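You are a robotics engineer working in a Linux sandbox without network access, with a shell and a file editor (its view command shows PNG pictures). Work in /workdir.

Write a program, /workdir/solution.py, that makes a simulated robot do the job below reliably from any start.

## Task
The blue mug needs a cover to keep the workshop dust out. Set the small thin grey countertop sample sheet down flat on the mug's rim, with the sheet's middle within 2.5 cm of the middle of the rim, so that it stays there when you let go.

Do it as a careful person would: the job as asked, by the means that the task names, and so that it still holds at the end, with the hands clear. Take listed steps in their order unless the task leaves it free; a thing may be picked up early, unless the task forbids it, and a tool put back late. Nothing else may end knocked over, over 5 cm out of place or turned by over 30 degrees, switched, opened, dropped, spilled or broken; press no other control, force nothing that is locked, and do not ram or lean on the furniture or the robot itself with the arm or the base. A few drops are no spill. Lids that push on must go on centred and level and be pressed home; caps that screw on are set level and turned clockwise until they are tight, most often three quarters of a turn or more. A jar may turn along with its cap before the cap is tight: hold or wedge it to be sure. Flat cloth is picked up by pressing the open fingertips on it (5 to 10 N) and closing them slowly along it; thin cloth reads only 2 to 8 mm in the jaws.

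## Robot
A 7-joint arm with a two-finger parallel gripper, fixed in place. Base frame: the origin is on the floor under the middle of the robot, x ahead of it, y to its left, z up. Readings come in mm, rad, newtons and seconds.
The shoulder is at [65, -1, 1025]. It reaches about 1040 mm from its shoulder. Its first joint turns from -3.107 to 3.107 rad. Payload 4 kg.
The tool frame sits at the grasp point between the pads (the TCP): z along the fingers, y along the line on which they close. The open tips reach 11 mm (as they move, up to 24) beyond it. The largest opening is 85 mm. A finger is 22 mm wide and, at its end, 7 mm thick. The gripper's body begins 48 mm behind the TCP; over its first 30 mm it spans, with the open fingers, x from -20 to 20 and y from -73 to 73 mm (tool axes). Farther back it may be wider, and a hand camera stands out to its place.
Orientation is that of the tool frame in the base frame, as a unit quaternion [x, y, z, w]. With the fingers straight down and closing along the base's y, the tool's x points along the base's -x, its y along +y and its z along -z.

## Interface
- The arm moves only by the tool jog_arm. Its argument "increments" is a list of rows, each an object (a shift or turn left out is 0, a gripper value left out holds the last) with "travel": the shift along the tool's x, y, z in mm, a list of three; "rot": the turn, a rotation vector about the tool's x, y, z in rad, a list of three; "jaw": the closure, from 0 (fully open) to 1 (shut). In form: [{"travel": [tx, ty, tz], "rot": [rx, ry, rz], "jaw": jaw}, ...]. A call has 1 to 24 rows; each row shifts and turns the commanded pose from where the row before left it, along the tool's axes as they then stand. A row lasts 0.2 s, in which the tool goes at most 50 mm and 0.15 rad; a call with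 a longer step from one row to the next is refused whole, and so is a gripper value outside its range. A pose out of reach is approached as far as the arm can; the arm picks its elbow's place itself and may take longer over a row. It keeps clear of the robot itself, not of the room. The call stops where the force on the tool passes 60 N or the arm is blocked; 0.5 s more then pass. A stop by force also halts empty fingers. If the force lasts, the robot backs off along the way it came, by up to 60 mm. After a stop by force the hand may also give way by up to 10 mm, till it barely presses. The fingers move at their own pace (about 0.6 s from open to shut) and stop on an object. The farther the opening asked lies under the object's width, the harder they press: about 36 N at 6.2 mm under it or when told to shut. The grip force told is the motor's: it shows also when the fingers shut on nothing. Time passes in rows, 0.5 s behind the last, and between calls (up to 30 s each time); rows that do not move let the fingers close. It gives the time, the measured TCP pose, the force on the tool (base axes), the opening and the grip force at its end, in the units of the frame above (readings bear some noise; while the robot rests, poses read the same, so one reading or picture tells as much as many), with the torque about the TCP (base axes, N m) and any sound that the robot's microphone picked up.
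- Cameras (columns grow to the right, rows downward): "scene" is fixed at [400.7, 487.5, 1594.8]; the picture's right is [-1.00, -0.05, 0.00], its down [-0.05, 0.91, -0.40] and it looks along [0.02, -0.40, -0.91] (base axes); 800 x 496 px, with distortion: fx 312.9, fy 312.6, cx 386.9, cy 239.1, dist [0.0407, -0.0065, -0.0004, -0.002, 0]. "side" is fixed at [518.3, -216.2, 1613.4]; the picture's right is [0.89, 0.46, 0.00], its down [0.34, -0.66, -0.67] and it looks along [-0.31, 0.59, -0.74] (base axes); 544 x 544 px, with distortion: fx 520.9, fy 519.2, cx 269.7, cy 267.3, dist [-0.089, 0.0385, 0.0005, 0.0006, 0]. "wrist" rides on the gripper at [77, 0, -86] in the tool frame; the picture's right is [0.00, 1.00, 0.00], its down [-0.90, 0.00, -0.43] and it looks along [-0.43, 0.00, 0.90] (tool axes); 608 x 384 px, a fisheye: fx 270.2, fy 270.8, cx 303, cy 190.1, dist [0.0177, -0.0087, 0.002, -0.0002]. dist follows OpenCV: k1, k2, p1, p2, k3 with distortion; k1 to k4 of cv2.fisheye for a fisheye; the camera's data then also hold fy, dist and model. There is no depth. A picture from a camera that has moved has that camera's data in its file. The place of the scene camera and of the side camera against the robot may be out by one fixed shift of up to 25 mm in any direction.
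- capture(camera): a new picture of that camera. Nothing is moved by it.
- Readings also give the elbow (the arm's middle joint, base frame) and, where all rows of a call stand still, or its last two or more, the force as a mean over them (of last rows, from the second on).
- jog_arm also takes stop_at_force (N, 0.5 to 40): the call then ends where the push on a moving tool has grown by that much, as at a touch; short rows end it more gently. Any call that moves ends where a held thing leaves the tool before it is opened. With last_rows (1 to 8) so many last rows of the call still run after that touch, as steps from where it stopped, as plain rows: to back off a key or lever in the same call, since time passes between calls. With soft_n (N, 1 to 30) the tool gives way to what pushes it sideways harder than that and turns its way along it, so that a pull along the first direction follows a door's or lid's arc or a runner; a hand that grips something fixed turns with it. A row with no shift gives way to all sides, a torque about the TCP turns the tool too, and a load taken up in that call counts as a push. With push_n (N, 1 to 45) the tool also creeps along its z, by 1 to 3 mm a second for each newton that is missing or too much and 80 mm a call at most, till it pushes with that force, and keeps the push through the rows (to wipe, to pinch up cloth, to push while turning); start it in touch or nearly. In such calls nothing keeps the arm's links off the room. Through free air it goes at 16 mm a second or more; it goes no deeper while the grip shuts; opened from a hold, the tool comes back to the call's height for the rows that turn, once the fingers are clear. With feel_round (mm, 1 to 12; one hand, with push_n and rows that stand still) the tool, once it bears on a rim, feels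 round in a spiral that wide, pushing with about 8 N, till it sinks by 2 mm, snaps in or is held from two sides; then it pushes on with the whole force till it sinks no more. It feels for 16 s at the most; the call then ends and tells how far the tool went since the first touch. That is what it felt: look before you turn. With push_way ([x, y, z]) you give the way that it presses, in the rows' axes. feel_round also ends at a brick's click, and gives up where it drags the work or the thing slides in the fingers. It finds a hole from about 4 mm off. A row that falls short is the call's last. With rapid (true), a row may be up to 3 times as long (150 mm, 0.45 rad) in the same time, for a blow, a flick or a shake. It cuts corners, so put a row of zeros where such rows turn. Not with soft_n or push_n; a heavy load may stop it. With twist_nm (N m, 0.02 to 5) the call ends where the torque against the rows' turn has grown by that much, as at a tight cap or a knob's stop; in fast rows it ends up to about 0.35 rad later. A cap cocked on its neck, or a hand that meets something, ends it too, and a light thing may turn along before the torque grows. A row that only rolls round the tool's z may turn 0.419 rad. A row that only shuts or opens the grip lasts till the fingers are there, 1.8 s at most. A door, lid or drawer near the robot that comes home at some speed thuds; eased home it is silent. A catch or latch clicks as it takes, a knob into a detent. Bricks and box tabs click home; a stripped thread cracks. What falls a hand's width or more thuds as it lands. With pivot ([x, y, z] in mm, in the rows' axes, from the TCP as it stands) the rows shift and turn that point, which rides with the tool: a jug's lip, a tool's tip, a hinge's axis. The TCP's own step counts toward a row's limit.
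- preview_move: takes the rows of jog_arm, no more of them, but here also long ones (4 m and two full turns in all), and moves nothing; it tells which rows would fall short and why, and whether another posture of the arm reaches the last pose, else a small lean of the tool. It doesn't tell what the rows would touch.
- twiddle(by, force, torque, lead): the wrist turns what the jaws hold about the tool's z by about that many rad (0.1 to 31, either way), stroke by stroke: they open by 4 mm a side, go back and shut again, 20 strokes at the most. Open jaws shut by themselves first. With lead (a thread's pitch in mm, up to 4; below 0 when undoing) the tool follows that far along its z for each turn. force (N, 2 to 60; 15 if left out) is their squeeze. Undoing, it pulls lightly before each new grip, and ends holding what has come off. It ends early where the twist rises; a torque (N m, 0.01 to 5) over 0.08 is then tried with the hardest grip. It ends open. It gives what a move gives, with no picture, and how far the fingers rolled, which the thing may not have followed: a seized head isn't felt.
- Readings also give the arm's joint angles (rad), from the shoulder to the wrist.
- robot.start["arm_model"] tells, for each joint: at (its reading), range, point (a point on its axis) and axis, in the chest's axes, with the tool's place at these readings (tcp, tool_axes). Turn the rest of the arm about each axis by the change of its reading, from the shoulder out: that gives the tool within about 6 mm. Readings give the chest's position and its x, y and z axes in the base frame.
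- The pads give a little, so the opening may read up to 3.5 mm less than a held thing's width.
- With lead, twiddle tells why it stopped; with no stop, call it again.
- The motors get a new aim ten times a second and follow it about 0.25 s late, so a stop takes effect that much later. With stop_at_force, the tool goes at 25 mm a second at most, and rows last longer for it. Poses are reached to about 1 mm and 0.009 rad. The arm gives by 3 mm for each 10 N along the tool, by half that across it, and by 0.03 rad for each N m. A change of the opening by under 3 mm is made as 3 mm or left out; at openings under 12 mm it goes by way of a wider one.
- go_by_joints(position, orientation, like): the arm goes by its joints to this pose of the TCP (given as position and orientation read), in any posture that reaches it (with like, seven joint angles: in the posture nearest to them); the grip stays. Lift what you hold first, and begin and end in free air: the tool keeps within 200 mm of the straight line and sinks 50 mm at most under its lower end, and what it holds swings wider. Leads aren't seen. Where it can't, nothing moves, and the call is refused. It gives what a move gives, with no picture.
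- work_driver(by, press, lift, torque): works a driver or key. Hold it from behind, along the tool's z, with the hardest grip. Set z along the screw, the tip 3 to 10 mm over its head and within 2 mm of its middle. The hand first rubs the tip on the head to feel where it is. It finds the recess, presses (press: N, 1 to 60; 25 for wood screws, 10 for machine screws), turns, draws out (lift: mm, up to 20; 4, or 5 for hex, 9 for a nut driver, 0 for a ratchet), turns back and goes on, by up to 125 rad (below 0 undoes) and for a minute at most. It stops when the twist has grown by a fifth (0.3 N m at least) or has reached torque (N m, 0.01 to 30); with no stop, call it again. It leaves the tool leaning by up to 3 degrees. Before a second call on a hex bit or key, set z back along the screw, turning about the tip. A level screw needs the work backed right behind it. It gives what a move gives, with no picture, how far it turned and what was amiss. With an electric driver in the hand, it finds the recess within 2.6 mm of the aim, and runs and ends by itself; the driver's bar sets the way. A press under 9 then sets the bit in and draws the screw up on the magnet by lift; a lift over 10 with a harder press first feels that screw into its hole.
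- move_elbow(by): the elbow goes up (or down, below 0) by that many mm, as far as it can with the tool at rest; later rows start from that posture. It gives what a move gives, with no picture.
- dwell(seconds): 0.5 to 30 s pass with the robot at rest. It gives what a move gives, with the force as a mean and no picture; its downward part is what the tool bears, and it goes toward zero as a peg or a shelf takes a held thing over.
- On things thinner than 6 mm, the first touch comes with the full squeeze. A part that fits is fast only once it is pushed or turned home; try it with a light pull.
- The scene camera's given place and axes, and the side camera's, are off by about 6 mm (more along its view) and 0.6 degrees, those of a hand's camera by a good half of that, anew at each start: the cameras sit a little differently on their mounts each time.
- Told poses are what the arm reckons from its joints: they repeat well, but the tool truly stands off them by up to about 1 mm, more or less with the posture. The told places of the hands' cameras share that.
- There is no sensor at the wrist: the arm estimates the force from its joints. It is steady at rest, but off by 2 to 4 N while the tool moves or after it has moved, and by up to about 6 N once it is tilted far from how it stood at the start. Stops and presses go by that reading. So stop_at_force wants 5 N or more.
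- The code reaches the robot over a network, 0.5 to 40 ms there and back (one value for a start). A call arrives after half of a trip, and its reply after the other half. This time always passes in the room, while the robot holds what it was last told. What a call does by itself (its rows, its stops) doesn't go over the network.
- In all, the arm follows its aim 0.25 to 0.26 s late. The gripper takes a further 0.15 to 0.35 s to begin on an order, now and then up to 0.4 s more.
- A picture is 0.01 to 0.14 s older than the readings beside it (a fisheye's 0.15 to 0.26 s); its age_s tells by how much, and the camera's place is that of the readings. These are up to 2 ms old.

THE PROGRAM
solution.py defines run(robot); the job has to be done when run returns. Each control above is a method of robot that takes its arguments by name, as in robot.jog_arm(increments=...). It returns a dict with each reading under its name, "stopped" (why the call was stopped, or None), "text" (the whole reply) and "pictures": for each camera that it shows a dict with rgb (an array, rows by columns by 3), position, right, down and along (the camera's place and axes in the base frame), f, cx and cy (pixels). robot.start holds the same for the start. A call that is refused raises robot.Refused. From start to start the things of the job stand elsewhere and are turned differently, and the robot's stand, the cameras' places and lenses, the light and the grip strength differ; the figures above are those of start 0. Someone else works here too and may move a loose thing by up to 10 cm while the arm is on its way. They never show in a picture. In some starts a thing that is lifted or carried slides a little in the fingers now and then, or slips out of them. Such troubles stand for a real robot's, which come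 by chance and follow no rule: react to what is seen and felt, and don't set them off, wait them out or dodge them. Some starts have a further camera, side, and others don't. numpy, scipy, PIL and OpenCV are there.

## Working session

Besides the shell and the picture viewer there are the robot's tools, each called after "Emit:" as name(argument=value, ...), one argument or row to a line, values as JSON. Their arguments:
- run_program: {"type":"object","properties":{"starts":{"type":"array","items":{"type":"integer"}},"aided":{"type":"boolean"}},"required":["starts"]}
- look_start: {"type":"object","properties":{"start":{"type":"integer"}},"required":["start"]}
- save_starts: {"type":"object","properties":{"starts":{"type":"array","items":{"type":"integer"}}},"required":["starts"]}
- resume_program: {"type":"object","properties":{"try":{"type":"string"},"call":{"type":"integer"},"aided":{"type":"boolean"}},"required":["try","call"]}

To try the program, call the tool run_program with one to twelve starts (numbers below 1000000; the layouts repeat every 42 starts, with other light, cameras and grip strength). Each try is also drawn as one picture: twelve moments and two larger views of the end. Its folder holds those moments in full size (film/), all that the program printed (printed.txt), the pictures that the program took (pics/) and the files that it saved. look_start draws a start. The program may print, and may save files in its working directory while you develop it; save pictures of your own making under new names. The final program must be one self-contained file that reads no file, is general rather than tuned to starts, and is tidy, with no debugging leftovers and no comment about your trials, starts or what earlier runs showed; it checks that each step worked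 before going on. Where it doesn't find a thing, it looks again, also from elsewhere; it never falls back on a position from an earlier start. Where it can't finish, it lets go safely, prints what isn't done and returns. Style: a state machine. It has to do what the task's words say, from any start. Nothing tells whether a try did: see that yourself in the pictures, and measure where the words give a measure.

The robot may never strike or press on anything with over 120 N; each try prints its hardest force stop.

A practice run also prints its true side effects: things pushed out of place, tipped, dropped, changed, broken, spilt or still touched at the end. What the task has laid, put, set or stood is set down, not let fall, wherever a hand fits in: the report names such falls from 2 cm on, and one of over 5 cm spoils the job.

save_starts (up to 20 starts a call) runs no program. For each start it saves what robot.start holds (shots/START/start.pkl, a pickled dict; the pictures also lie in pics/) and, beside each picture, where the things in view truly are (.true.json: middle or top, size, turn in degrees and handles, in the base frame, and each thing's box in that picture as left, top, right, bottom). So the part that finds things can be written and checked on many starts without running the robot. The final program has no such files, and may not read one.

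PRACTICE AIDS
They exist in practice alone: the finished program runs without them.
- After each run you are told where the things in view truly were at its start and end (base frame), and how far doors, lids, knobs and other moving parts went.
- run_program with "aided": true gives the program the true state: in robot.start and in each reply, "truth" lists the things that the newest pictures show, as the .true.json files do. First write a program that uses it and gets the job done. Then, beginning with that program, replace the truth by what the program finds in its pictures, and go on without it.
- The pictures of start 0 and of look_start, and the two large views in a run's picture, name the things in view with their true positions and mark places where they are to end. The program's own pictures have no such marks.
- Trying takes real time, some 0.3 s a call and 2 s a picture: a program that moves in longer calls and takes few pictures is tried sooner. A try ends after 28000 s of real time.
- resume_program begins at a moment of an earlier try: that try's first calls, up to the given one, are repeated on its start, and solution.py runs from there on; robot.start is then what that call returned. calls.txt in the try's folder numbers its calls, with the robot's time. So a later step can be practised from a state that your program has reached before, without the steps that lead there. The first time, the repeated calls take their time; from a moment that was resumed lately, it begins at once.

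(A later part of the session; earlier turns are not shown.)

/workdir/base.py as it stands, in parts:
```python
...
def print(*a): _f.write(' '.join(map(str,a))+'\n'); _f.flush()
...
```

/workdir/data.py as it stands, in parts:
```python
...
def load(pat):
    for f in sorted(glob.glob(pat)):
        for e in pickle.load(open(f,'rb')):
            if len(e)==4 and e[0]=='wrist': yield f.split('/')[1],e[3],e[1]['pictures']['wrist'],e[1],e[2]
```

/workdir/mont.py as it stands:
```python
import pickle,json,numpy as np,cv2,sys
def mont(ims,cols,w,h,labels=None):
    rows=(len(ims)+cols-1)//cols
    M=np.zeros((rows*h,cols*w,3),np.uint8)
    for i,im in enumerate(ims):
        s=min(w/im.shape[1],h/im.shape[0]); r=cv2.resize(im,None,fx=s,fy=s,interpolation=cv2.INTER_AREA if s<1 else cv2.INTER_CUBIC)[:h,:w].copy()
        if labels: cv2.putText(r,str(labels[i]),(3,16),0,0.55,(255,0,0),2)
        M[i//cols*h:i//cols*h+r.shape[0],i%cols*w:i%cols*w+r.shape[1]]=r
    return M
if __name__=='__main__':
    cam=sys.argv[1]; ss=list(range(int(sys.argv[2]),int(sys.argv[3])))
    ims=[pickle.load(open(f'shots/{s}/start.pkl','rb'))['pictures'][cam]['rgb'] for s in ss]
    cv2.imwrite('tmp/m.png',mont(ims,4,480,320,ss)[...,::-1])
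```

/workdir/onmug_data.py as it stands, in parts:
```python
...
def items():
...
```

View /workdir/tmp/m.png

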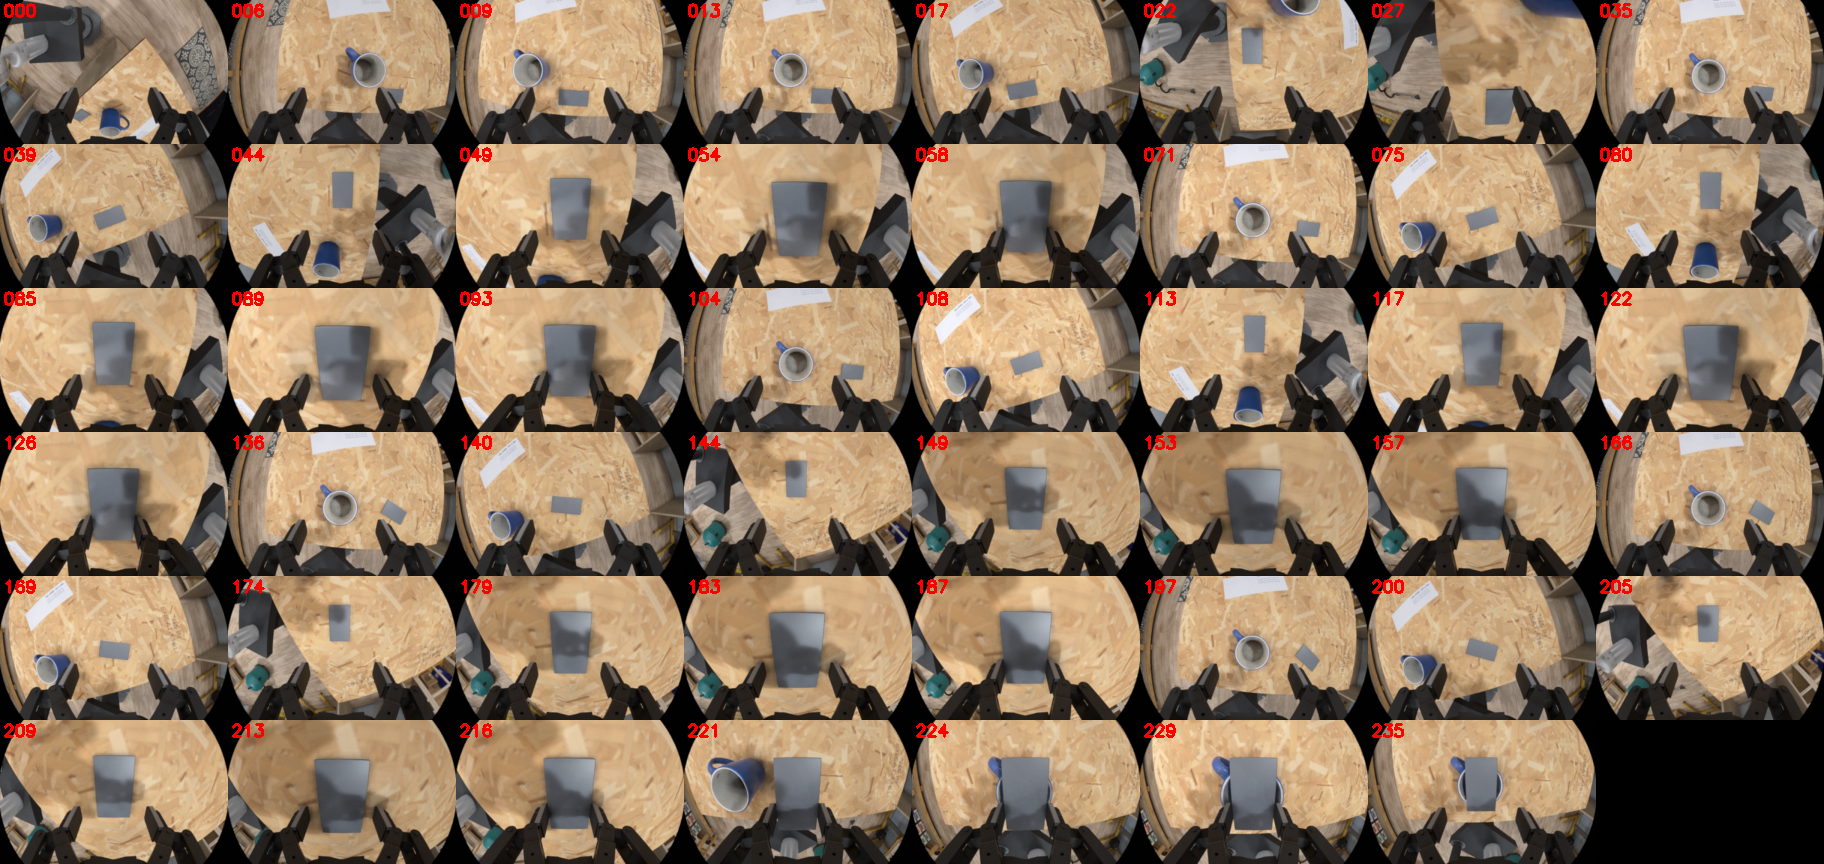

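```bash
cd /workdir; cat > slipstat.py <<'E'
import glob,re,numpy as np,collections
G=[]
for f in sorted(glob.glob('runs/*/log.txt')):
    t=open(f).read()
    if 'provoked' in t and 'drop' in t: continue
    st=None;cur=None;n=0
    for l in t.split('\n'):
        if l.startswith('STATE'): st=l.split()[1]
        m=re.search(r' t ([\d.]+) p \[([^\]]*)\].* w ([\d.]+) gf ([\d.]+)',l)
        if not m: continue
        tm,w,gf=float(m.group(1)),float(m.group(3)),float(m.group(4)); p=np.array(m.group(2).split(','),float)
        if cur is None and gf>5 and 49<w<55: cur=dict(run=f[5:-8],n=n,gf=gf,w=w,t=tm,p=p,path=0,last=p); n+=1
        elif cur:
            cur['path']+=np.linalg.norm(p-cur['last']); cur['last']=p
            if gf<3 or w<49 or w>56:
                cur['slip']=w<49; cur['dt']=tm-cur['t']; cur['dz']=p[2]-cur['p'][2]; cur['st']=st; G.append(cur); cur=None
G=[g for g in G if g['p'][2]<950]
print(len(G),sum(g['slip'] for g in G))
for lo,hi in((0,15),(15,18),(18,21),(21,25),(25,32),(32,99)):
    s=[g['slip'] for g in G if lo<=g['gf']<hi]; print(lo,hi,len(s),sum(s))
for n in range(5):
    s=[g['slip'] for g in G if g['n']==n]; print('attempt',n,len(s),sum(s))
c=collections.defaultdict(list)
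for g in G: c[g['run'][:3]].append(g['slip'])
print({k:(len(v),sum(v)) for k,v in c.items()})
print(sorted((round(g['path']),round(g['dz'])) for g in G if g['slip']))
E
python3 slipstat.py; ls *.py *.txt *.md 2>/dev/null | tr '\n' ' '
```

```text
221 68
0 15 0 0
15 18 50 14
18 21 115 34
21 25 34 12
25 32 15 5
32 99 7 3
attempt 0 155 40
attempt 1 38 19
attempt 2 19 6
attempt 3 6 2
attempt 4 2 1
{'009': (1, 0), '010': (9, 2), '012': (1, 0), '013': (12, 0), '014': (9, 2), '015': (17, 4), '016': (15, 6), '019': (15, 6), '020': (16, 5), '021': (16, 4), '022': (15, 3), '023': (16, 4), '024': (20, 10), '025': (12, 5), '026': (14, 6), '027': (15, 3), '028': (14, 6), '030': (4, 2)}
[(12, 12), (12, 12), (12, 12), (13, 12), (14, 14), (15, 15), (15, 15), (15, 15), (15, 15), (15, 15), (15, 15), (16, 16), (39, 16), (63, 15), (73, 73), (77, 77), (78, 78), (82, 82), (82, 82), (82, 82), (83, 83), (86, 86), (88, 88), (92, 92), (93, 92), (93, 93), (96, 96), (97, 97), (99, 99), (102, 102), (109, 109), (109, 109), (110, 110), (110, 110), (110, 110), (110, 110), (111, 110), (111, 111), (111, 111), (111, 111), (111, 111), (111, 111), (111, 111), (111, 111), (111, 111), (112, 111), (112, 112), (120, 120), (145, 107), (145, 111), (154, 111), (168, 112), (170, 79), (170, 112), (171, 111), (174, 108), (175, 111), (216, 113), (223, 112), (231, 100), (249, 111), (301, 102), (305, 99), (321, 110), (324, 111), (362, 112), (370, 111), (500, 100)]
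alt1.py base.py bright_ev.py bright_ev2.py bright_ev3.py cam.py cov_ds.py cov_ev.py cov_ev2.py cov_ev3.py data.py dev.py drag_ev.py dump.py edge_ev.py edge_ev2.py edge_ev3.py ev1.py ev2.py geo.py hold_ev.py hold_ev2.py hold_ev3.py hookA.py hookB.py hookD.py hookE.py hookF.py hookG.py hookP.py main.py main_v1.py main_v2.py main_v3.py mont.py old_collect.py onmug_data.py onmug_ev.py onmug_ev2.py prof.py rimv.py scatter.py scoredist.py slipstat.py solution.py st1.py stress.py t1.py t2.py t3.py t4.py vis.py vr.py 
```

```bash
cd /workdir; md5sum solution.py main.py
```

```text
08f7956482887182bdbd1acdcd5b40ed  solution.py
08f7956482887182bdbd1acdcd5b40ed  main.py
```

Emit:
run_program(
  starts=[5052,5053,5054,5055,5056,5057,5058,5059,5060,5061],
)

```text
start 5052: the program ran to its end; ended at 64 s after 47 calls; force stops 0; side effects: none; picture: runs/031_start5052/film.png
truly, at the start (base frame, mm): countertop sample middle [438.0, 429.0, 891.0], turned -45.0 degrees; mug middle [323.0, 387.0, 936.0], turned -179.0 degrees
truly, at the end (base frame, mm): countertop sample middle [342.0, 388.0, 986.0], turned -68.0 degrees; mug middle [323.0, 387.0, 936.0], turned -179.0 degrees; cut list middle [466.0, 648.0, 889.0], its own corners [[343.0, 660.0, 889.0], [546.0, 552.0, 889.0], [590.0, 636.0, 889.0], [387.0, 744.0, 889.0]], 100% lying open
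The sheet lies on the mug, 1 mm from the rim's middle.

start 5053: the program ran to its end; ended at 81 s after 60 calls; force stops 0; side effects: none; picture: runs/031_start5053/film.png
truly, at the start (base frame, mm): countertop sample middle [409.0, 372.0, 891.0], turned -45.0 degrees; mug middle [218.0, 492.0, 936.0], turned 100.0 degrees; cut list middle [466.0, 577.0, 889.0], its own corners [[343.0, 589.0, 889.0], [546.0, 481.0, 889.0], [590.0, 565.0, 889.0], [387.0, 673.0, 889.0]], 100% lying open
truly, at the end (base frame, mm): countertop sample middle [222.0, 475.0, 986.0], turned 54.0 degrees; mug middle [218.0, 492.0, 936.0], turned 100.0 degrees; cut list middle [466.0, 577.0, 889.0], its own corners [[343.0, 589.0, 889.0], [546.0, 481.0, 889.0], [590.0, 565.0, 889.0], [387.0, 673.0, 889.0]], 100% lying open
The sheet lies on the mug, 2 mm from the rim's middle.

start 5054: the program ran to its end; ended at 183 s after 124 calls; force stops 0; side effects: none; picture: runs/031_start5054/film.png
truly, at the start (base frame, mm): countertop sample middle [459.0, 398.0, 891.0], turned -45.0 degrees; mug middle [446.0, 299.0, 936.0], turned 139.0 degrees
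truly, at the end (base frame, mm): countertop sample middle [461.0, 289.0, 986.0], turned -2.0 degrees; mug middle [446.0, 299.0, 936.0], turned 139.0 degrees; cut list middle [502.0, 613.0, 889.0], its own corners [[378.0, 625.0, 889.0], [581.0, 517.0, 889.0], [626.0, 601.0, 889.0], [423.0, 708.0, 889.0]], 100% lying open
The sheet lies on the mug, 2 mm from the rim's middle.

start 5055: the program ran to its end; ended at 74 s after 51 calls; force stops 0; side effects: none; picture: runs/031_start5055/film.png
truly, at the start (base frame, mm): countertop sample middle [615.0, 177.0, 891.0], turned -45.0 degrees; mug middle [278.0, 373.0, 936.0], turned -122.0 degrees
truly, at the end (base frame, mm): countertop sample middle [289.0, 389.0, 986.0], turned 57.0 degrees; mug middle [278.0, 373.0, 936.0], turned -122.0 degrees; cut list middle [537.0, 577.0, 889.0], its own corners [[413.0, 589.0, 889.0], [616.0, 481.0, 889.0], [661.0, 565.0, 889.0], [458.0, 673.0, 889.0]], 100% lying open
The sheet lies on the mug, 1 mm from the rim's middle.

start 5056: the program ran to its end; ended at 111 s after 73 calls; force stops 0; side effects: none; picture: runs/031_start5056/film.png
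truly, at the start (base frame, mm): countertop sample middle [462.0, 251.0, 891.0], turned -45.0 degrees; mug middle [483.0, 430.0, 936.0], turned -172.0 degrees
truly, at the end (base frame, mm): countertop sample middle [502.0, 431.0, 986.0], turned 15.0 degrees; mug middle [483.0, 430.0, 936.0], turned -172.0 degrees; cut list middle [573.0, 613.0, 889.0], its own corners [[449.0, 625.0, 889.0], [652.0, 517.0, 889.0], [696.0, 601.0, 889.0], [493.0, 708.0, 889.0]], 100% lying open
The sheet lies on the mug, 2 mm from the rim's middle.

start 5057: the program ran to its end; ended at 82 s after 57 calls; force stops 0; side effects: none; picture: runs/031_start5057/film.png
truly, at the start (base frame, mm): countertop sample middle [264.0, 441.0, 891.0], turned -45.0 degrees; mug middle [215.0, 574.0, 936.0], turned 52.0 degrees; cut list middle [431.0, 613.0, 889.0], its own corners [[307.0, 625.0, 889.0], [510.0, 517.0, 889.0], [555.0, 601.0, 889.0], [352.0, 708.0, 889.0]], 100% lying open
truly, at the end (base frame, mm): countertop sample middle [206.0, 558.0, 986.0], turned -172.0 degrees; mug middle [215.0, 574.0, 936.0], turned 52.0 degrees; cut list middle [431.0, 613.0, 889.0], its own corners [[307.0, 625.0, 889.0], [510.0, 517.0, 889.0], [555.0, 601.0, 889.0], [352.0, 708.0, 889.0]], 100% lying open
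The sheet lies on the mug, 2 mm from the rim's middle.

start 5058: the program ran to its end; ended at 118 s after 83 calls; force stops 0; side effects: none; picture: runs/031_start5058/film.png
truly, at the start (base frame, mm): countertop sample middle [493.0, 359.0, 891.0], turned -45.0 degrees; mug middle [326.0, 408.0, 936.0], turned -91.0 degrees
truly, at the end (base frame, mm): countertop sample middle [328.0, 426.0, 986.0], turned -117.0 degrees; mug middle [326.0, 408.0, 936.0], turned -91.0 degrees; cut list middle [502.0, 683.0, 889.0], its own corners [[378.0, 695.0, 889.0], [581.0, 587.0, 889.0], [626.0, 671.0, 889.0], [423.0, 779.0, 889.0]], 100% lying open
The sheet lies on the mug, 2 mm from the rim's middle.

start 5059: the program ran to its end; ended at 66 s after 47 calls; force stops 0; side effects: none; picture: runs/031_start5059/film.png
truly, at the start (base frame, mm): countertop sample middle [353.0, 297.0, 891.0], turned -45.0 degrees; mug middle [346.0, 457.0, 936.0], turned -109.0 degrees
truly, at the end (base frame, mm): countertop sample middle [353.0, 471.0, 986.0], turned -180.0 degrees; mug middle [346.0, 457.0, 936.0], turned -109.0 degrees; cut list middle [466.0, 577.0, 889.0], its own corners [[343.0, 589.0, 889.0], [546.0, 481.0, 889.0], [590.0, 565.0, 889.0], [387.0, 673.0, 889.0]], 100% lying open
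The sheet lies on the mug, 4 mm from the rim's middle.

start 5060: the program ran to its end; ended at 79 s after 58 calls; force stops 0; side effects: none; picture: runs/031_start5060/film.png
truly, at the start (base frame, mm): countertop sample middle [602.0, 77.0, 891.0], turned -45.0 degrees; mug middle [227.0, 495.0, 936.0], turned 172.0 degrees
truly, at the end (base frame, mm): countertop sample middle [248.0, 493.0, 986.0], turned 48.0 degrees; mug middle [227.0, 495.0, 936.0], turned 172.0 degrees; cut list middle [573.0, 613.0, 889.0], its own corners [[449.0, 625.0, 889.0], [652.0, 517.0, 889.0], [696.0, 601.0, 889.0], [493.0, 708.0, 889.0]], 100% lying open
The sheet lies on the mug, 2 mm from the rim's middle.

start 5061: the program ran to its end; ended at 62 s after 47 calls; force stops 0; side effects: none; picture: runs/031_start5061/film.png
truly, at the start (base frame, mm): countertop sample middle [378.0, 396.0, 891.0], turned -45.0 degrees; mug middle [175.0, 504.0, 936.0], turned -11.0 degrees
truly, at the end (base frame, mm): countertop sample middle [160.0, 508.0, 986.0], turned -115.0 degrees; mug middle [175.0, 504.0, 936.0], turned -11.0 degrees; cut list middle [431.0, 612.0, 889.0], its own corners [[308.0, 624.0, 889.0], [511.0, 516.0, 889.0], [555.0, 600.0, 889.0], [352.0, 708.0, 889.0]], 100% lying open
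The sheet lies on the mug, 2 mm from the rim's middle.
```

Emit:
run_program(
  starts=[5062,5063,5064,5065,5066,5067,5068,5069,5070,5071],
)

```text
start 5062: the program ran to its end; ended at 90 s after 60 calls; force stops 0; side effects: none; picture: runs/032_start5062/film.png
truly, at the start (base frame, mm): countertop sample middle [612.0, 55.0, 891.0], turned -45.0 degrees; mug middle [508.0, 126.0, 936.0], turned 119.0 degrees
truly, at the end (base frame, mm): countertop sample middle [515.0, 112.0, 986.0], turned 118.0 degrees; mug middle [508.0, 126.0, 936.0], turned 119.0 degrees
The sheet lies on the mug, 3 mm from the rim's middle.

start 5063: the program ran to its end; ended at 77 s after 56 calls; force stops 0; side effects: none; picture: runs/032_start5063/film.png
truly, at the start (base frame, mm): countertop sample middle [323.0, 479.0, 891.0], turned -45.0 degrees; mug middle [495.0, 345.0, 936.0], turned -57.0 degrees
truly, at the end (base frame, mm): countertop sample middle [483.0, 363.0, 986.0], turned -113.0 degrees; mug middle [495.0, 345.0, 936.0], turned -57.0 degrees; cut list middle [466.0, 648.0, 889.0], its own corners [[343.0, 660.0, 889.0], [546.0, 552.0, 889.0], [590.0, 636.0, 889.0], [387.0, 744.0, 889.0]], 100% lying open
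The sheet lies on the mug, 3 mm from the rim's middle.

start 5064: the program ran to its end; ended at 67 s after 48 calls; force stops 0; side effects: none; picture: runs/032_start5064/film.png
truly, at the start (base frame, mm): countertop sample middle [496.0, 135.0, 891.0], turned -45.0 degrees; mug middle [581.0, 311.0, 936.0], turned 56.0 degrees; cut list middle [537.0, 577.0, 889.0], its own corners [[413.0, 589.0, 889.0], [616.0, 481.0, 889.0], [661.0, 565.0, 889.0], [458.0, 673.0, 889.0]], 100% lying open
truly, at the end (base frame, mm): countertop sample middle [573.0, 294.0, 986.0], turned 5.0 degrees; mug middle [581.0, 311.0, 936.0], turned 56.0 degrees; cut list middle [537.0, 577.0, 889.0], its own corners [[413.0, 589.0, 889.0], [616.0, 481.0, 889.0], [661.0, 565.0, 889.0], [458.0, 673.0, 889.0]], 100% lying open; island near top drawer middle [649.0, 412.0, 738.0], slid to 0.0 (shut 0.0, open 420.0)
truly, parts that move: island near top drawer slides from 0 (shut) to 420 (open) mm: 0 at the start, 0 to 0 on the way, 0 at the end
The sheet lies on the mug, 1 mm from the rim's middle.

start 5065: the program ran to its end; ended at 109 s after 77 calls; force stops 0; side effects: none; picture: runs/032_start5065/film.png
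truly, at the start (base frame, mm): countertop sample middle [539.0, 427.0, 891.0], turned -45.0 degrees; mug middle [366.0, 353.0, 936.0], turned 144.0 degrees
truly, at the end (base frame, mm): countertop sample middle [381.0, 343.0, 986.0], turned 120.0 degrees; mug middle [366.0, 353.0, 936.0], turned 144.0 degrees; cut list middle [537.0, 577.0, 889.0], its own corners [[413.0, 589.0, 889.0], [616.0, 481.0, 889.0], [661.0, 565.0, 889.0], [458.0, 673.0, 889.0]], 100% lying open; island near top drawer middle [649.0, 412.0, 738.0], slid to 0.0 (shut 0.0, open 420.0)
truly, parts that move: island near top drawer slides from 0 (shut) to 420 (open) mm: 0 at the start, 0 to 0 on the way, 0 at the end; island near middle drawer slides from 0 (shut) to 420 (open) mm: 0 at the start, 0 to 0 on the way, 0 at the end
The sheet lies on the mug, 2 mm from the rim's middle.

start 5066: the program ran to its end; ended at 72 s after 49 calls; force stops 0; side effects: none; picture: runs/032_start5066/film.png
truly, at the start (base frame, mm): countertop sample middle [363.0, 234.0, 891.0], turned -45.0 degrees; mug middle [395.0, 464.0, 936.0], turned -82.0 degrees
truly, at the end (base frame, mm): countertop sample middle [395.0, 480.0, 986.0], turned 22.0 degrees; mug middle [395.0, 464.0, 936.0], turned -82.0 degrees; cut list middle [537.0, 577.0, 889.0], its own corners [[413.0, 589.0, 889.0], [616.0, 481.0, 889.0], [661.0, 565.0, 889.0], [458.0, 673.0, 889.0]], 100% lying open
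The sheet lies on the mug, 3 mm from the rim's middle.

start 5067: the program ran to its end; ended at 124 s after 85 calls; force stops 0; side effects: none; picture: runs/032_start5067/film.png
truly, at the start (base frame, mm): countertop sample middle [660.0, 250.0, 891.0], turned -45.0 degrees; mug middle [402.0, 340.0, 936.0], turned 75.0 degrees
truly, at the end (base frame, mm): countertop sample middle [400.0, 322.0, 986.0], turned 65.0 degrees; mug middle [402.0, 340.0, 936.0], turned 75.0 degrees; cut list middle [537.0, 648.0, 889.0], its own corners [[414.0, 660.0, 889.0], [617.0, 552.0, 889.0], [661.0, 636.0, 889.0], [458.0, 744.0, 889.0]], 100% lying open
The sheet lies on the mug, 3 mm from the rim's middle.

start 5068: the program ran to its end; ended at 165 s after 109 calls; force stops 0; side effects: none; picture: runs/032_start5068/film.png
truly, at the start (base frame, mm): countertop sample middle [479.0, 47.0, 891.0], turned -45.0 degrees; mug middle [554.0, 291.0, 936.0], turned -12.0 degrees
truly, at the end (base frame, mm): countertop sample middle [538.0, 293.0, 986.0], turned 11.0 degrees; mug middle [554.0, 291.0, 936.0], turned -12.0 degrees; cut list middle [466.0, 577.0, 889.0], its own corners [[343.0, 589.0, 889.0], [546.0, 481.0, 889.0], [590.0, 565.0, 889.0], [387.0, 673.0, 889.0]], 100% lying open
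The sheet lies on the mug, 2 mm from the rim's middle.

start 5069: the program ran to its end; ended at 79 s after 58 calls; force stops 0; side effects: none; picture: runs/032_start5069/film.png
truly, at the start (base frame, mm): countertop sample middle [625.0, 112.0, 891.0], turned -45.0 degrees; mug middle [555.0, 276.0, 936.0], turned -22.0 degrees
truly, at the end (base frame, mm): countertop sample middle [540.0, 282.0, 986.0], turned 5.0 degrees; mug middle [555.0, 276.0, 936.0], turned -22.0 degrees; cut list middle [537.0, 577.0, 889.0], its own corners [[414.0, 589.0, 889.0], [617.0, 481.0, 889.0], [661.0, 565.0, 889.0], [458.0, 673.0, 889.0]], 100% lying open
The sheet lies on the mug, 1 mm from the rim's middle.

start 5070: the program ran to its end; ended at 68 s after 49 calls; force stops 0; side effects: none; picture: runs/032_start5070/film.png
truly, at the start (base frame, mm): countertop sample middle [371.0, 381.0, 891.0], turned -45.0 degrees; mug middle [294.0, 559.0, 936.0], turned 29.0 degrees
truly, at the end (base frame, mm): countertop sample middle [280.0, 550.0, 986.0], turned -144.0 degrees; mug middle [294.0, 559.0, 936.0], turned 29.0 degrees; cut list middle [502.0, 683.0, 889.0], its own corners [[378.0, 695.0, 889.0], [581.0, 587.0, 889.0], [626.0, 671.0, 889.0], [423.0, 779.0, 889.0]], 100% lying open
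The sheet lies on the mug, 2 mm from the rim's middle.

start 5071: the program ran to its end; ended at 206 s after 128 calls; force stops 0; side effects: none; picture: runs/032_start5071/film.png
truly, at the start (base frame, mm): countertop sample middle [405.0, 200.0, 891.0], turned -45.0 degrees; mug middle [281.0, 390.0, 936.0], turned -69.0 degrees
truly, at the end (base frame, mm): countertop sample middle [277.0, 408.0, 986.0], turned 54.0 degrees; mug middle [281.0, 390.0, 936.0], turned -69.0 degrees; cut list middle [502.0, 613.0, 889.0], its own corners [[378.0, 625.0, 889.0], [581.0, 517.0, 889.0], [626.0, 601.0, 889.0], [423.0, 708.0, 889.0]], 100% lying open
The sheet lies on the mug, 2 mm from the rim's middle.
```

Emit:
run_program(
  starts=[5072,5073,5074,5075,5076,5077,5078,5079,5080,5081],
)

```text
start 5072: the program ran to its end; ended at 71 s after 49 calls; force stops 0; side effects: none; picture: runs/033_start5072/film.png
truly, at the start (base frame, mm): countertop sample middle [556.0, -3.0, 891.0], turned -45.0 degrees; mug middle [182.0, 502.0, 936.0], turned 54.0 degrees
truly, at the end (base frame, mm): countertop sample middle [174.0, 487.0, 986.0], turned 44.0 degrees; mug middle [182.0, 502.0, 936.0], turned 54.0 degrees; cut list middle [467.0, 577.0, 889.0], its own corners [[343.0, 589.0, 889.0], [546.0, 481.0, 889.0], [591.0, 565.0, 889.0], [387.0, 673.0, 889.0]], 100% lying open
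truly, parts that move: island near top drawer slides from 0 (shut) to 420 (open) mm: 0 at the start, 0 to 0 on the way, 0 at the end
The sheet lies on the mug, 2 mm from the rim's middle.

start 5073: the program ran to its end; ended at 68 s after 48 calls; force stops 0; side effects: none; picture: runs/033_start5073/film.png
truly, at the start (base frame, mm): countertop sample middle [500.0, 190.0, 891.0], turned -45.0 degrees; mug middle [704.0, 132.0, 936.0], turned 2.0 degrees
truly, at the end (base frame, mm): countertop sample middle [685.0, 133.0, 986.0], turned 64.0 degrees; mug middle [704.0, 132.0, 936.0], turned 2.0 degrees; island near top drawer middle [649.0, 412.0, 738.0], slid to 0.0 (shut 0.0, open 420.0)
truly, parts that move: island near top drawer slides from 0 (shut) to 420 (open) mm: 0 at the start, 0 to 0 on the way, 0 at the end
The sheet lies on the mug, 2 mm from the rim's middle.

start 5074: the program ran to its end; ended at 80 s after 59 calls; force stops 0; side effects: none; picture: runs/033_start5074/film.png
truly, at the start (base frame, mm): countertop sample middle [487.0, 332.0, 891.0], turned -45.0 degrees; mug middle [378.0, 476.0, 936.0], turned 168.0 degrees
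truly, at the end (base frame, mm): countertop sample middle [396.0, 472.0, 986.0], turned 53.0 degrees; mug middle [378.0, 476.0, 936.0], turned 168.0 degrees; cut list middle [502.0, 613.0, 889.0], its own corners [[378.0, 625.0, 889.0], [581.0, 517.0, 889.0], [626.0, 601.0, 889.0], [423.0, 708.0, 889.0]], 100% lying open
The sheet lies on the mug, 2 mm from the rim's middle.

start 5075: the program ran to its end; ended at 69 s after 51 calls; force stops 0; side effects: none; picture: runs/033_start5075/film.png
truly, at the start (base frame, mm): countertop sample middle [373.0, 224.0, 891.0], turned -45.0 degrees; mug middle [264.0, 552.0, 936.0], turned 157.0 degrees; cut list middle [537.0, 577.0, 889.0], its own corners [[413.0, 589.0, 889.0], [616.0, 481.0, 889.0], [661.0, 565.0, 889.0], [458.0, 673.0, 889.0]], 100% lying open
truly, at the end (base frame, mm): countertop sample middle [282.0, 546.0, 986.0], turned 31.0 degrees; mug middle [264.0, 552.0, 936.0], turned 157.0 degrees; cut list middle [537.0, 577.0, 889.0], its own corners [[413.0, 589.0, 889.0], [616.0, 481.0, 889.0], [661.0, 565.0, 889.0], [458.0, 673.0, 889.0]], 100% lying open
The sheet lies on the mug, 1 mm from the rim's middle.

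start 5076: the program ran to its end; ended at 66 s after 47 calls; force stops 0; side effects: none; picture: runs/033_start5076/film.png
truly, at the start (base frame, mm): countertop sample middle [377.0, 310.0, 891.0], turned -45.0 degrees; mug middle [186.0, 404.0, 936.0], turned -13.0 degrees; cut list middle [431.0, 613.0, 889.0], its own corners [[307.0, 625.0, 889.0], [510.0, 517.0, 889.0], [555.0, 601.0, 889.0], [352.0, 708.0, 889.0]], 100% lying open
truly, at the end (base frame, mm): countertop sample middle [170.0, 408.0, 986.0], turned 65.0 degrees; mug middle [186.0, 404.0, 936.0], turned -13.0 degrees; cut list middle [431.0, 613.0, 889.0], its own corners [[307.0, 625.0, 889.0], [510.0, 517.0, 889.0], [555.0, 601.0, 889.0], [352.0, 708.0, 889.0]], 100% lying open
The sheet lies on the mug, 1 mm from the rim's middle.

start 5077: the program ran to its end; ended at 212 s after 142 calls; force stops 0; side effects: none; picture: runs/033_start5077/film.png
truly, at the start (base frame, mm): countertop sample middle [412.0, 226.0, 891.0], turned -45.0 degrees; mug middle [238.0, 543.0, 936.0], turned 70.0 degrees
truly, at the end (base frame, mm): countertop sample middle [232.0, 527.0, 986.0], turned 43.0 degrees; mug middle [238.0, 543.0, 936.0], turned 70.0 degrees; cut list middle [502.0, 612.0, 889.0], its own corners [[378.0, 624.0, 889.0], [581.0, 516.0, 889.0], [626.0, 600.0, 889.0], [423.0, 708.0, 889.0]], 100% lying open
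The sheet lies on the mug, 0 mm from the rim's middle.

start 5078: the program ran to its end; ended at 72 s after 50 calls; force stops 0; side effects: none; picture: runs/033_start5078/film.png
truly, at the start (base frame, mm): countertop sample middle [538.0, 4.0, 891.0], turned -45.0 degrees; mug middle [219.0, 544.0, 936.0], turned -95.0 degrees; cut list middle [502.0, 542.0, 889.0], its own corners [[378.0, 554.0, 889.0], [581.0, 446.0, 889.0], [626.0, 530.0, 889.0], [423.0, 638.0, 889.0]], 100% lying open
truly, at the end (base frame, mm): countertop sample middle [222.0, 562.0, 986.0], turned 37.0 degrees; mug middle [218.0, 544.0, 936.0], turned -95.0 degrees; cut list middle [502.0, 542.0, 889.0], its own corners [[378.0, 554.0, 889.0], [581.0, 446.0, 889.0], [626.0, 530.0, 889.0], [423.0, 638.0, 889.0]], 100% lying open
The sheet lies on the mug, 2 mm from the rim's middle.

start 5079: the program ran to its end; ended at 79 s after 57 calls; force stops 0; side effects: none; picture: runs/033_start5079/film.png
truly, at the start (base frame, mm): countertop sample middle [146.0, 385.0, 891.0], turned -45.0 degrees; mug middle [396.0, 391.0, 936.0], turned 40.0 degrees
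truly, at the end (base frame, mm): countertop sample middle [379.0, 382.0, 986.0], turned -108.0 degrees; mug middle [396.0, 391.0, 936.0], turned 40.0 degrees; cut list middle [466.0, 577.0, 889.0], its own corners [[343.0, 589.0, 889.0], [546.0, 481.0, 889.0], [590.0, 565.0, 889.0], [387.0, 673.0, 889.0]], 100% lying open
The sheet lies on the mug, 3 mm from the rim's middle.

start 5080: the program ran to its end; ended at 76 s after 57 calls; force stops 0; side effects: none; picture: runs/033_start5080/film.png
truly, at the start (base frame, mm): countertop sample middle [641.0, 297.0, 891.0], turned -45.0 degrees; mug middle [378.0, 463.0, 936.0], turned -22.0 degrees
truly, at the end (base frame, mm): countertop sample middle [363.0, 469.0, 986.0], turned 55.0 degrees; mug middle [378.0, 463.0, 936.0], turned -22.0 degrees; cut list middle [502.0, 613.0, 889.0], its own corners [[378.0, 625.0, 889.0], [581.0, 517.0, 889.0], [626.0, 601.0, 889.0], [423.0, 708.0, 889.0]], 100% lying open
The sheet lies on the mug, 1 mm from the rim's middle.

start 5081: the program ran to its end; ended at 71 s after 49 calls; force stops 0; side effects: none; picture: runs/033_start5081/film.png
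truly, at the start (base frame, mm): countertop sample middle [585.0, 144.0, 891.0], turned -45.0 degrees; mug middle [481.0, 276.0, 936.0], turned -76.0 degrees
truly, at the end (base frame, mm): countertop sample middle [481.0, 291.0, 986.0], turned 35.0 degrees; mug middle [481.0, 276.0, 936.0], turned -76.0 degrees; cut list middle [502.0, 613.0, 889.0], its own corners [[378.0, 625.0, 889.0], [581.0, 517.0, 889.0], [626.0, 601.0, 889.0], [423.0, 708.0, 889.0]], 100% lying open
The sheet lies on the mug, 4 mm from the rim's middle.
```

```bash
cd /workdir; cat > tmp/fin.py <<'E'
import sys; sys.path.insert(0,'.')
import numpy as np,glob,json,cv2
from mont import mont
T='''268 507 256 522 129;376 323 377 306 -74;288 411 286 427 95;274 620 282 635 46;345 356 342 374 92;248 488 264 481 -22;518 305 527 316 49;337 432 327 447 123;364 313 380 305 -24;384 314 394 329 50;496 257 489 272 111;373 504 383 519 51;
342 388 323 387 -179;222 475 218 492 100;461 289 446 299 139;289 389 278 373 -122;502 431 483 430 -172;206 558 215 574 52;328 426 326 408 -91;353 471 346 457 -109;248 493 227 495 172;160 508 175 504 -11;
515 112 508 126 119;483 363 495 345 -57;573 294 581 311 56;381 343 366 353 144;395 480 395 464 -82;400 322 402 340 75;538 293 554 291 -12;540 282 555 276 -22;280 550 294 559 29;277 408 281 390 -69;
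174 487 182 502 54;685 133 704 132 2;396 472 378 476 168;282 546 264 552 157;170 408 186 404 -13;232 527 238 543 70;222 562 218 544 -95;379 382 396 391 40;363 469 378 463 -22;481 291 481 276 -76'''
A=np.array([r.split() for r in T.split(';')],float); y=np.radians(A[:,4])
e=np.hypot(A[:,0]-A[:,2]+19*np.cos(y),A[:,1]-A[:,3]+19*np.sin(y)); print(len(e),'offset max %.1f mean %.1f'%(e.max(),e.mean()))
ims=[];lab=[];N={}
for d in sorted(glob.glob('runs/029_*')+glob.glob('runs/03[1-3]_*')):
    fs=sorted(glob.glob(d+'/pics/*wrist.png')); P=np.array([json.load(open(f[:-3]+'json'))['position'] for f in fs])
    N[d[-4:]]=sum(1 for a,b in zip(P,P[1:]) if a[2]<1030 and 3<b[2]-a[2]<12 and np.linalg.norm((a-b)[:2])<8)
    ims.append(cv2.imread(fs[-1])[...,::-1]); lab.append(d[-4:])
print({k:v for k,v in N.items() if v!=1}, sum(v>1 for v in N.values()), sum(v-1 for v in N.values()))
cv2.imwrite('tmp/m.png',mont(ims,7,228,144,lab)[...,::-1])
E
python3 tmp/fin.py; cmp main.py solution.py && echo same
```

```text
42 offset max 5.7 mean 2.6
{'5042': 2, '5044': 6, '5045': 2, '5046': 3, '5048': 2, '5049': 2, '5054': 3, '5056': 2, '5065': 2, '5067': 2, '5068': 3, '5071': 4, '5077': 4} 13 24
same
```

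View /workdir/tmp/m.png

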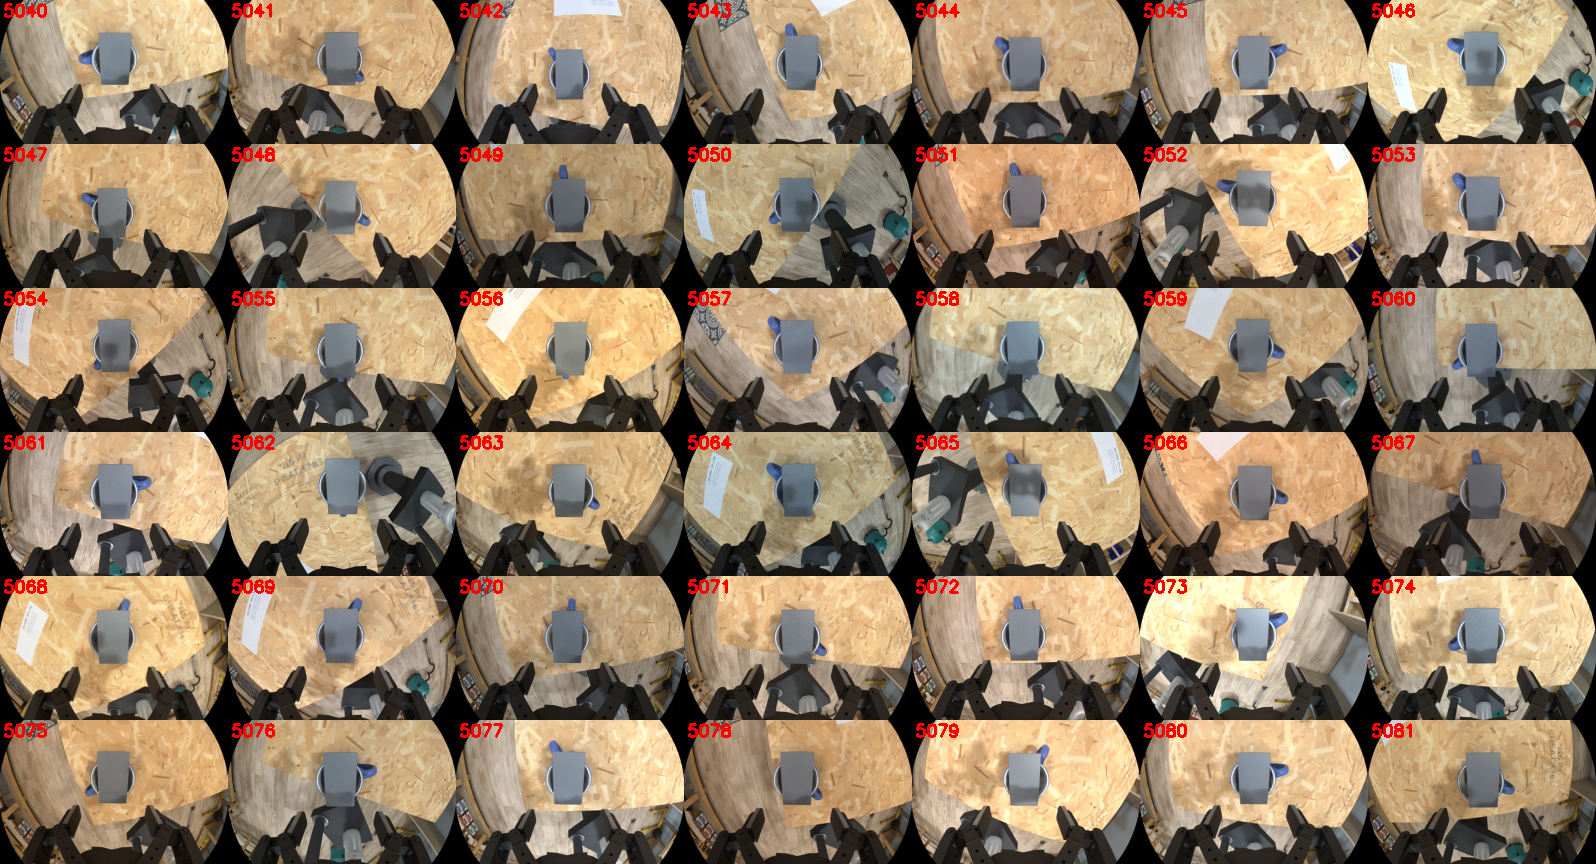

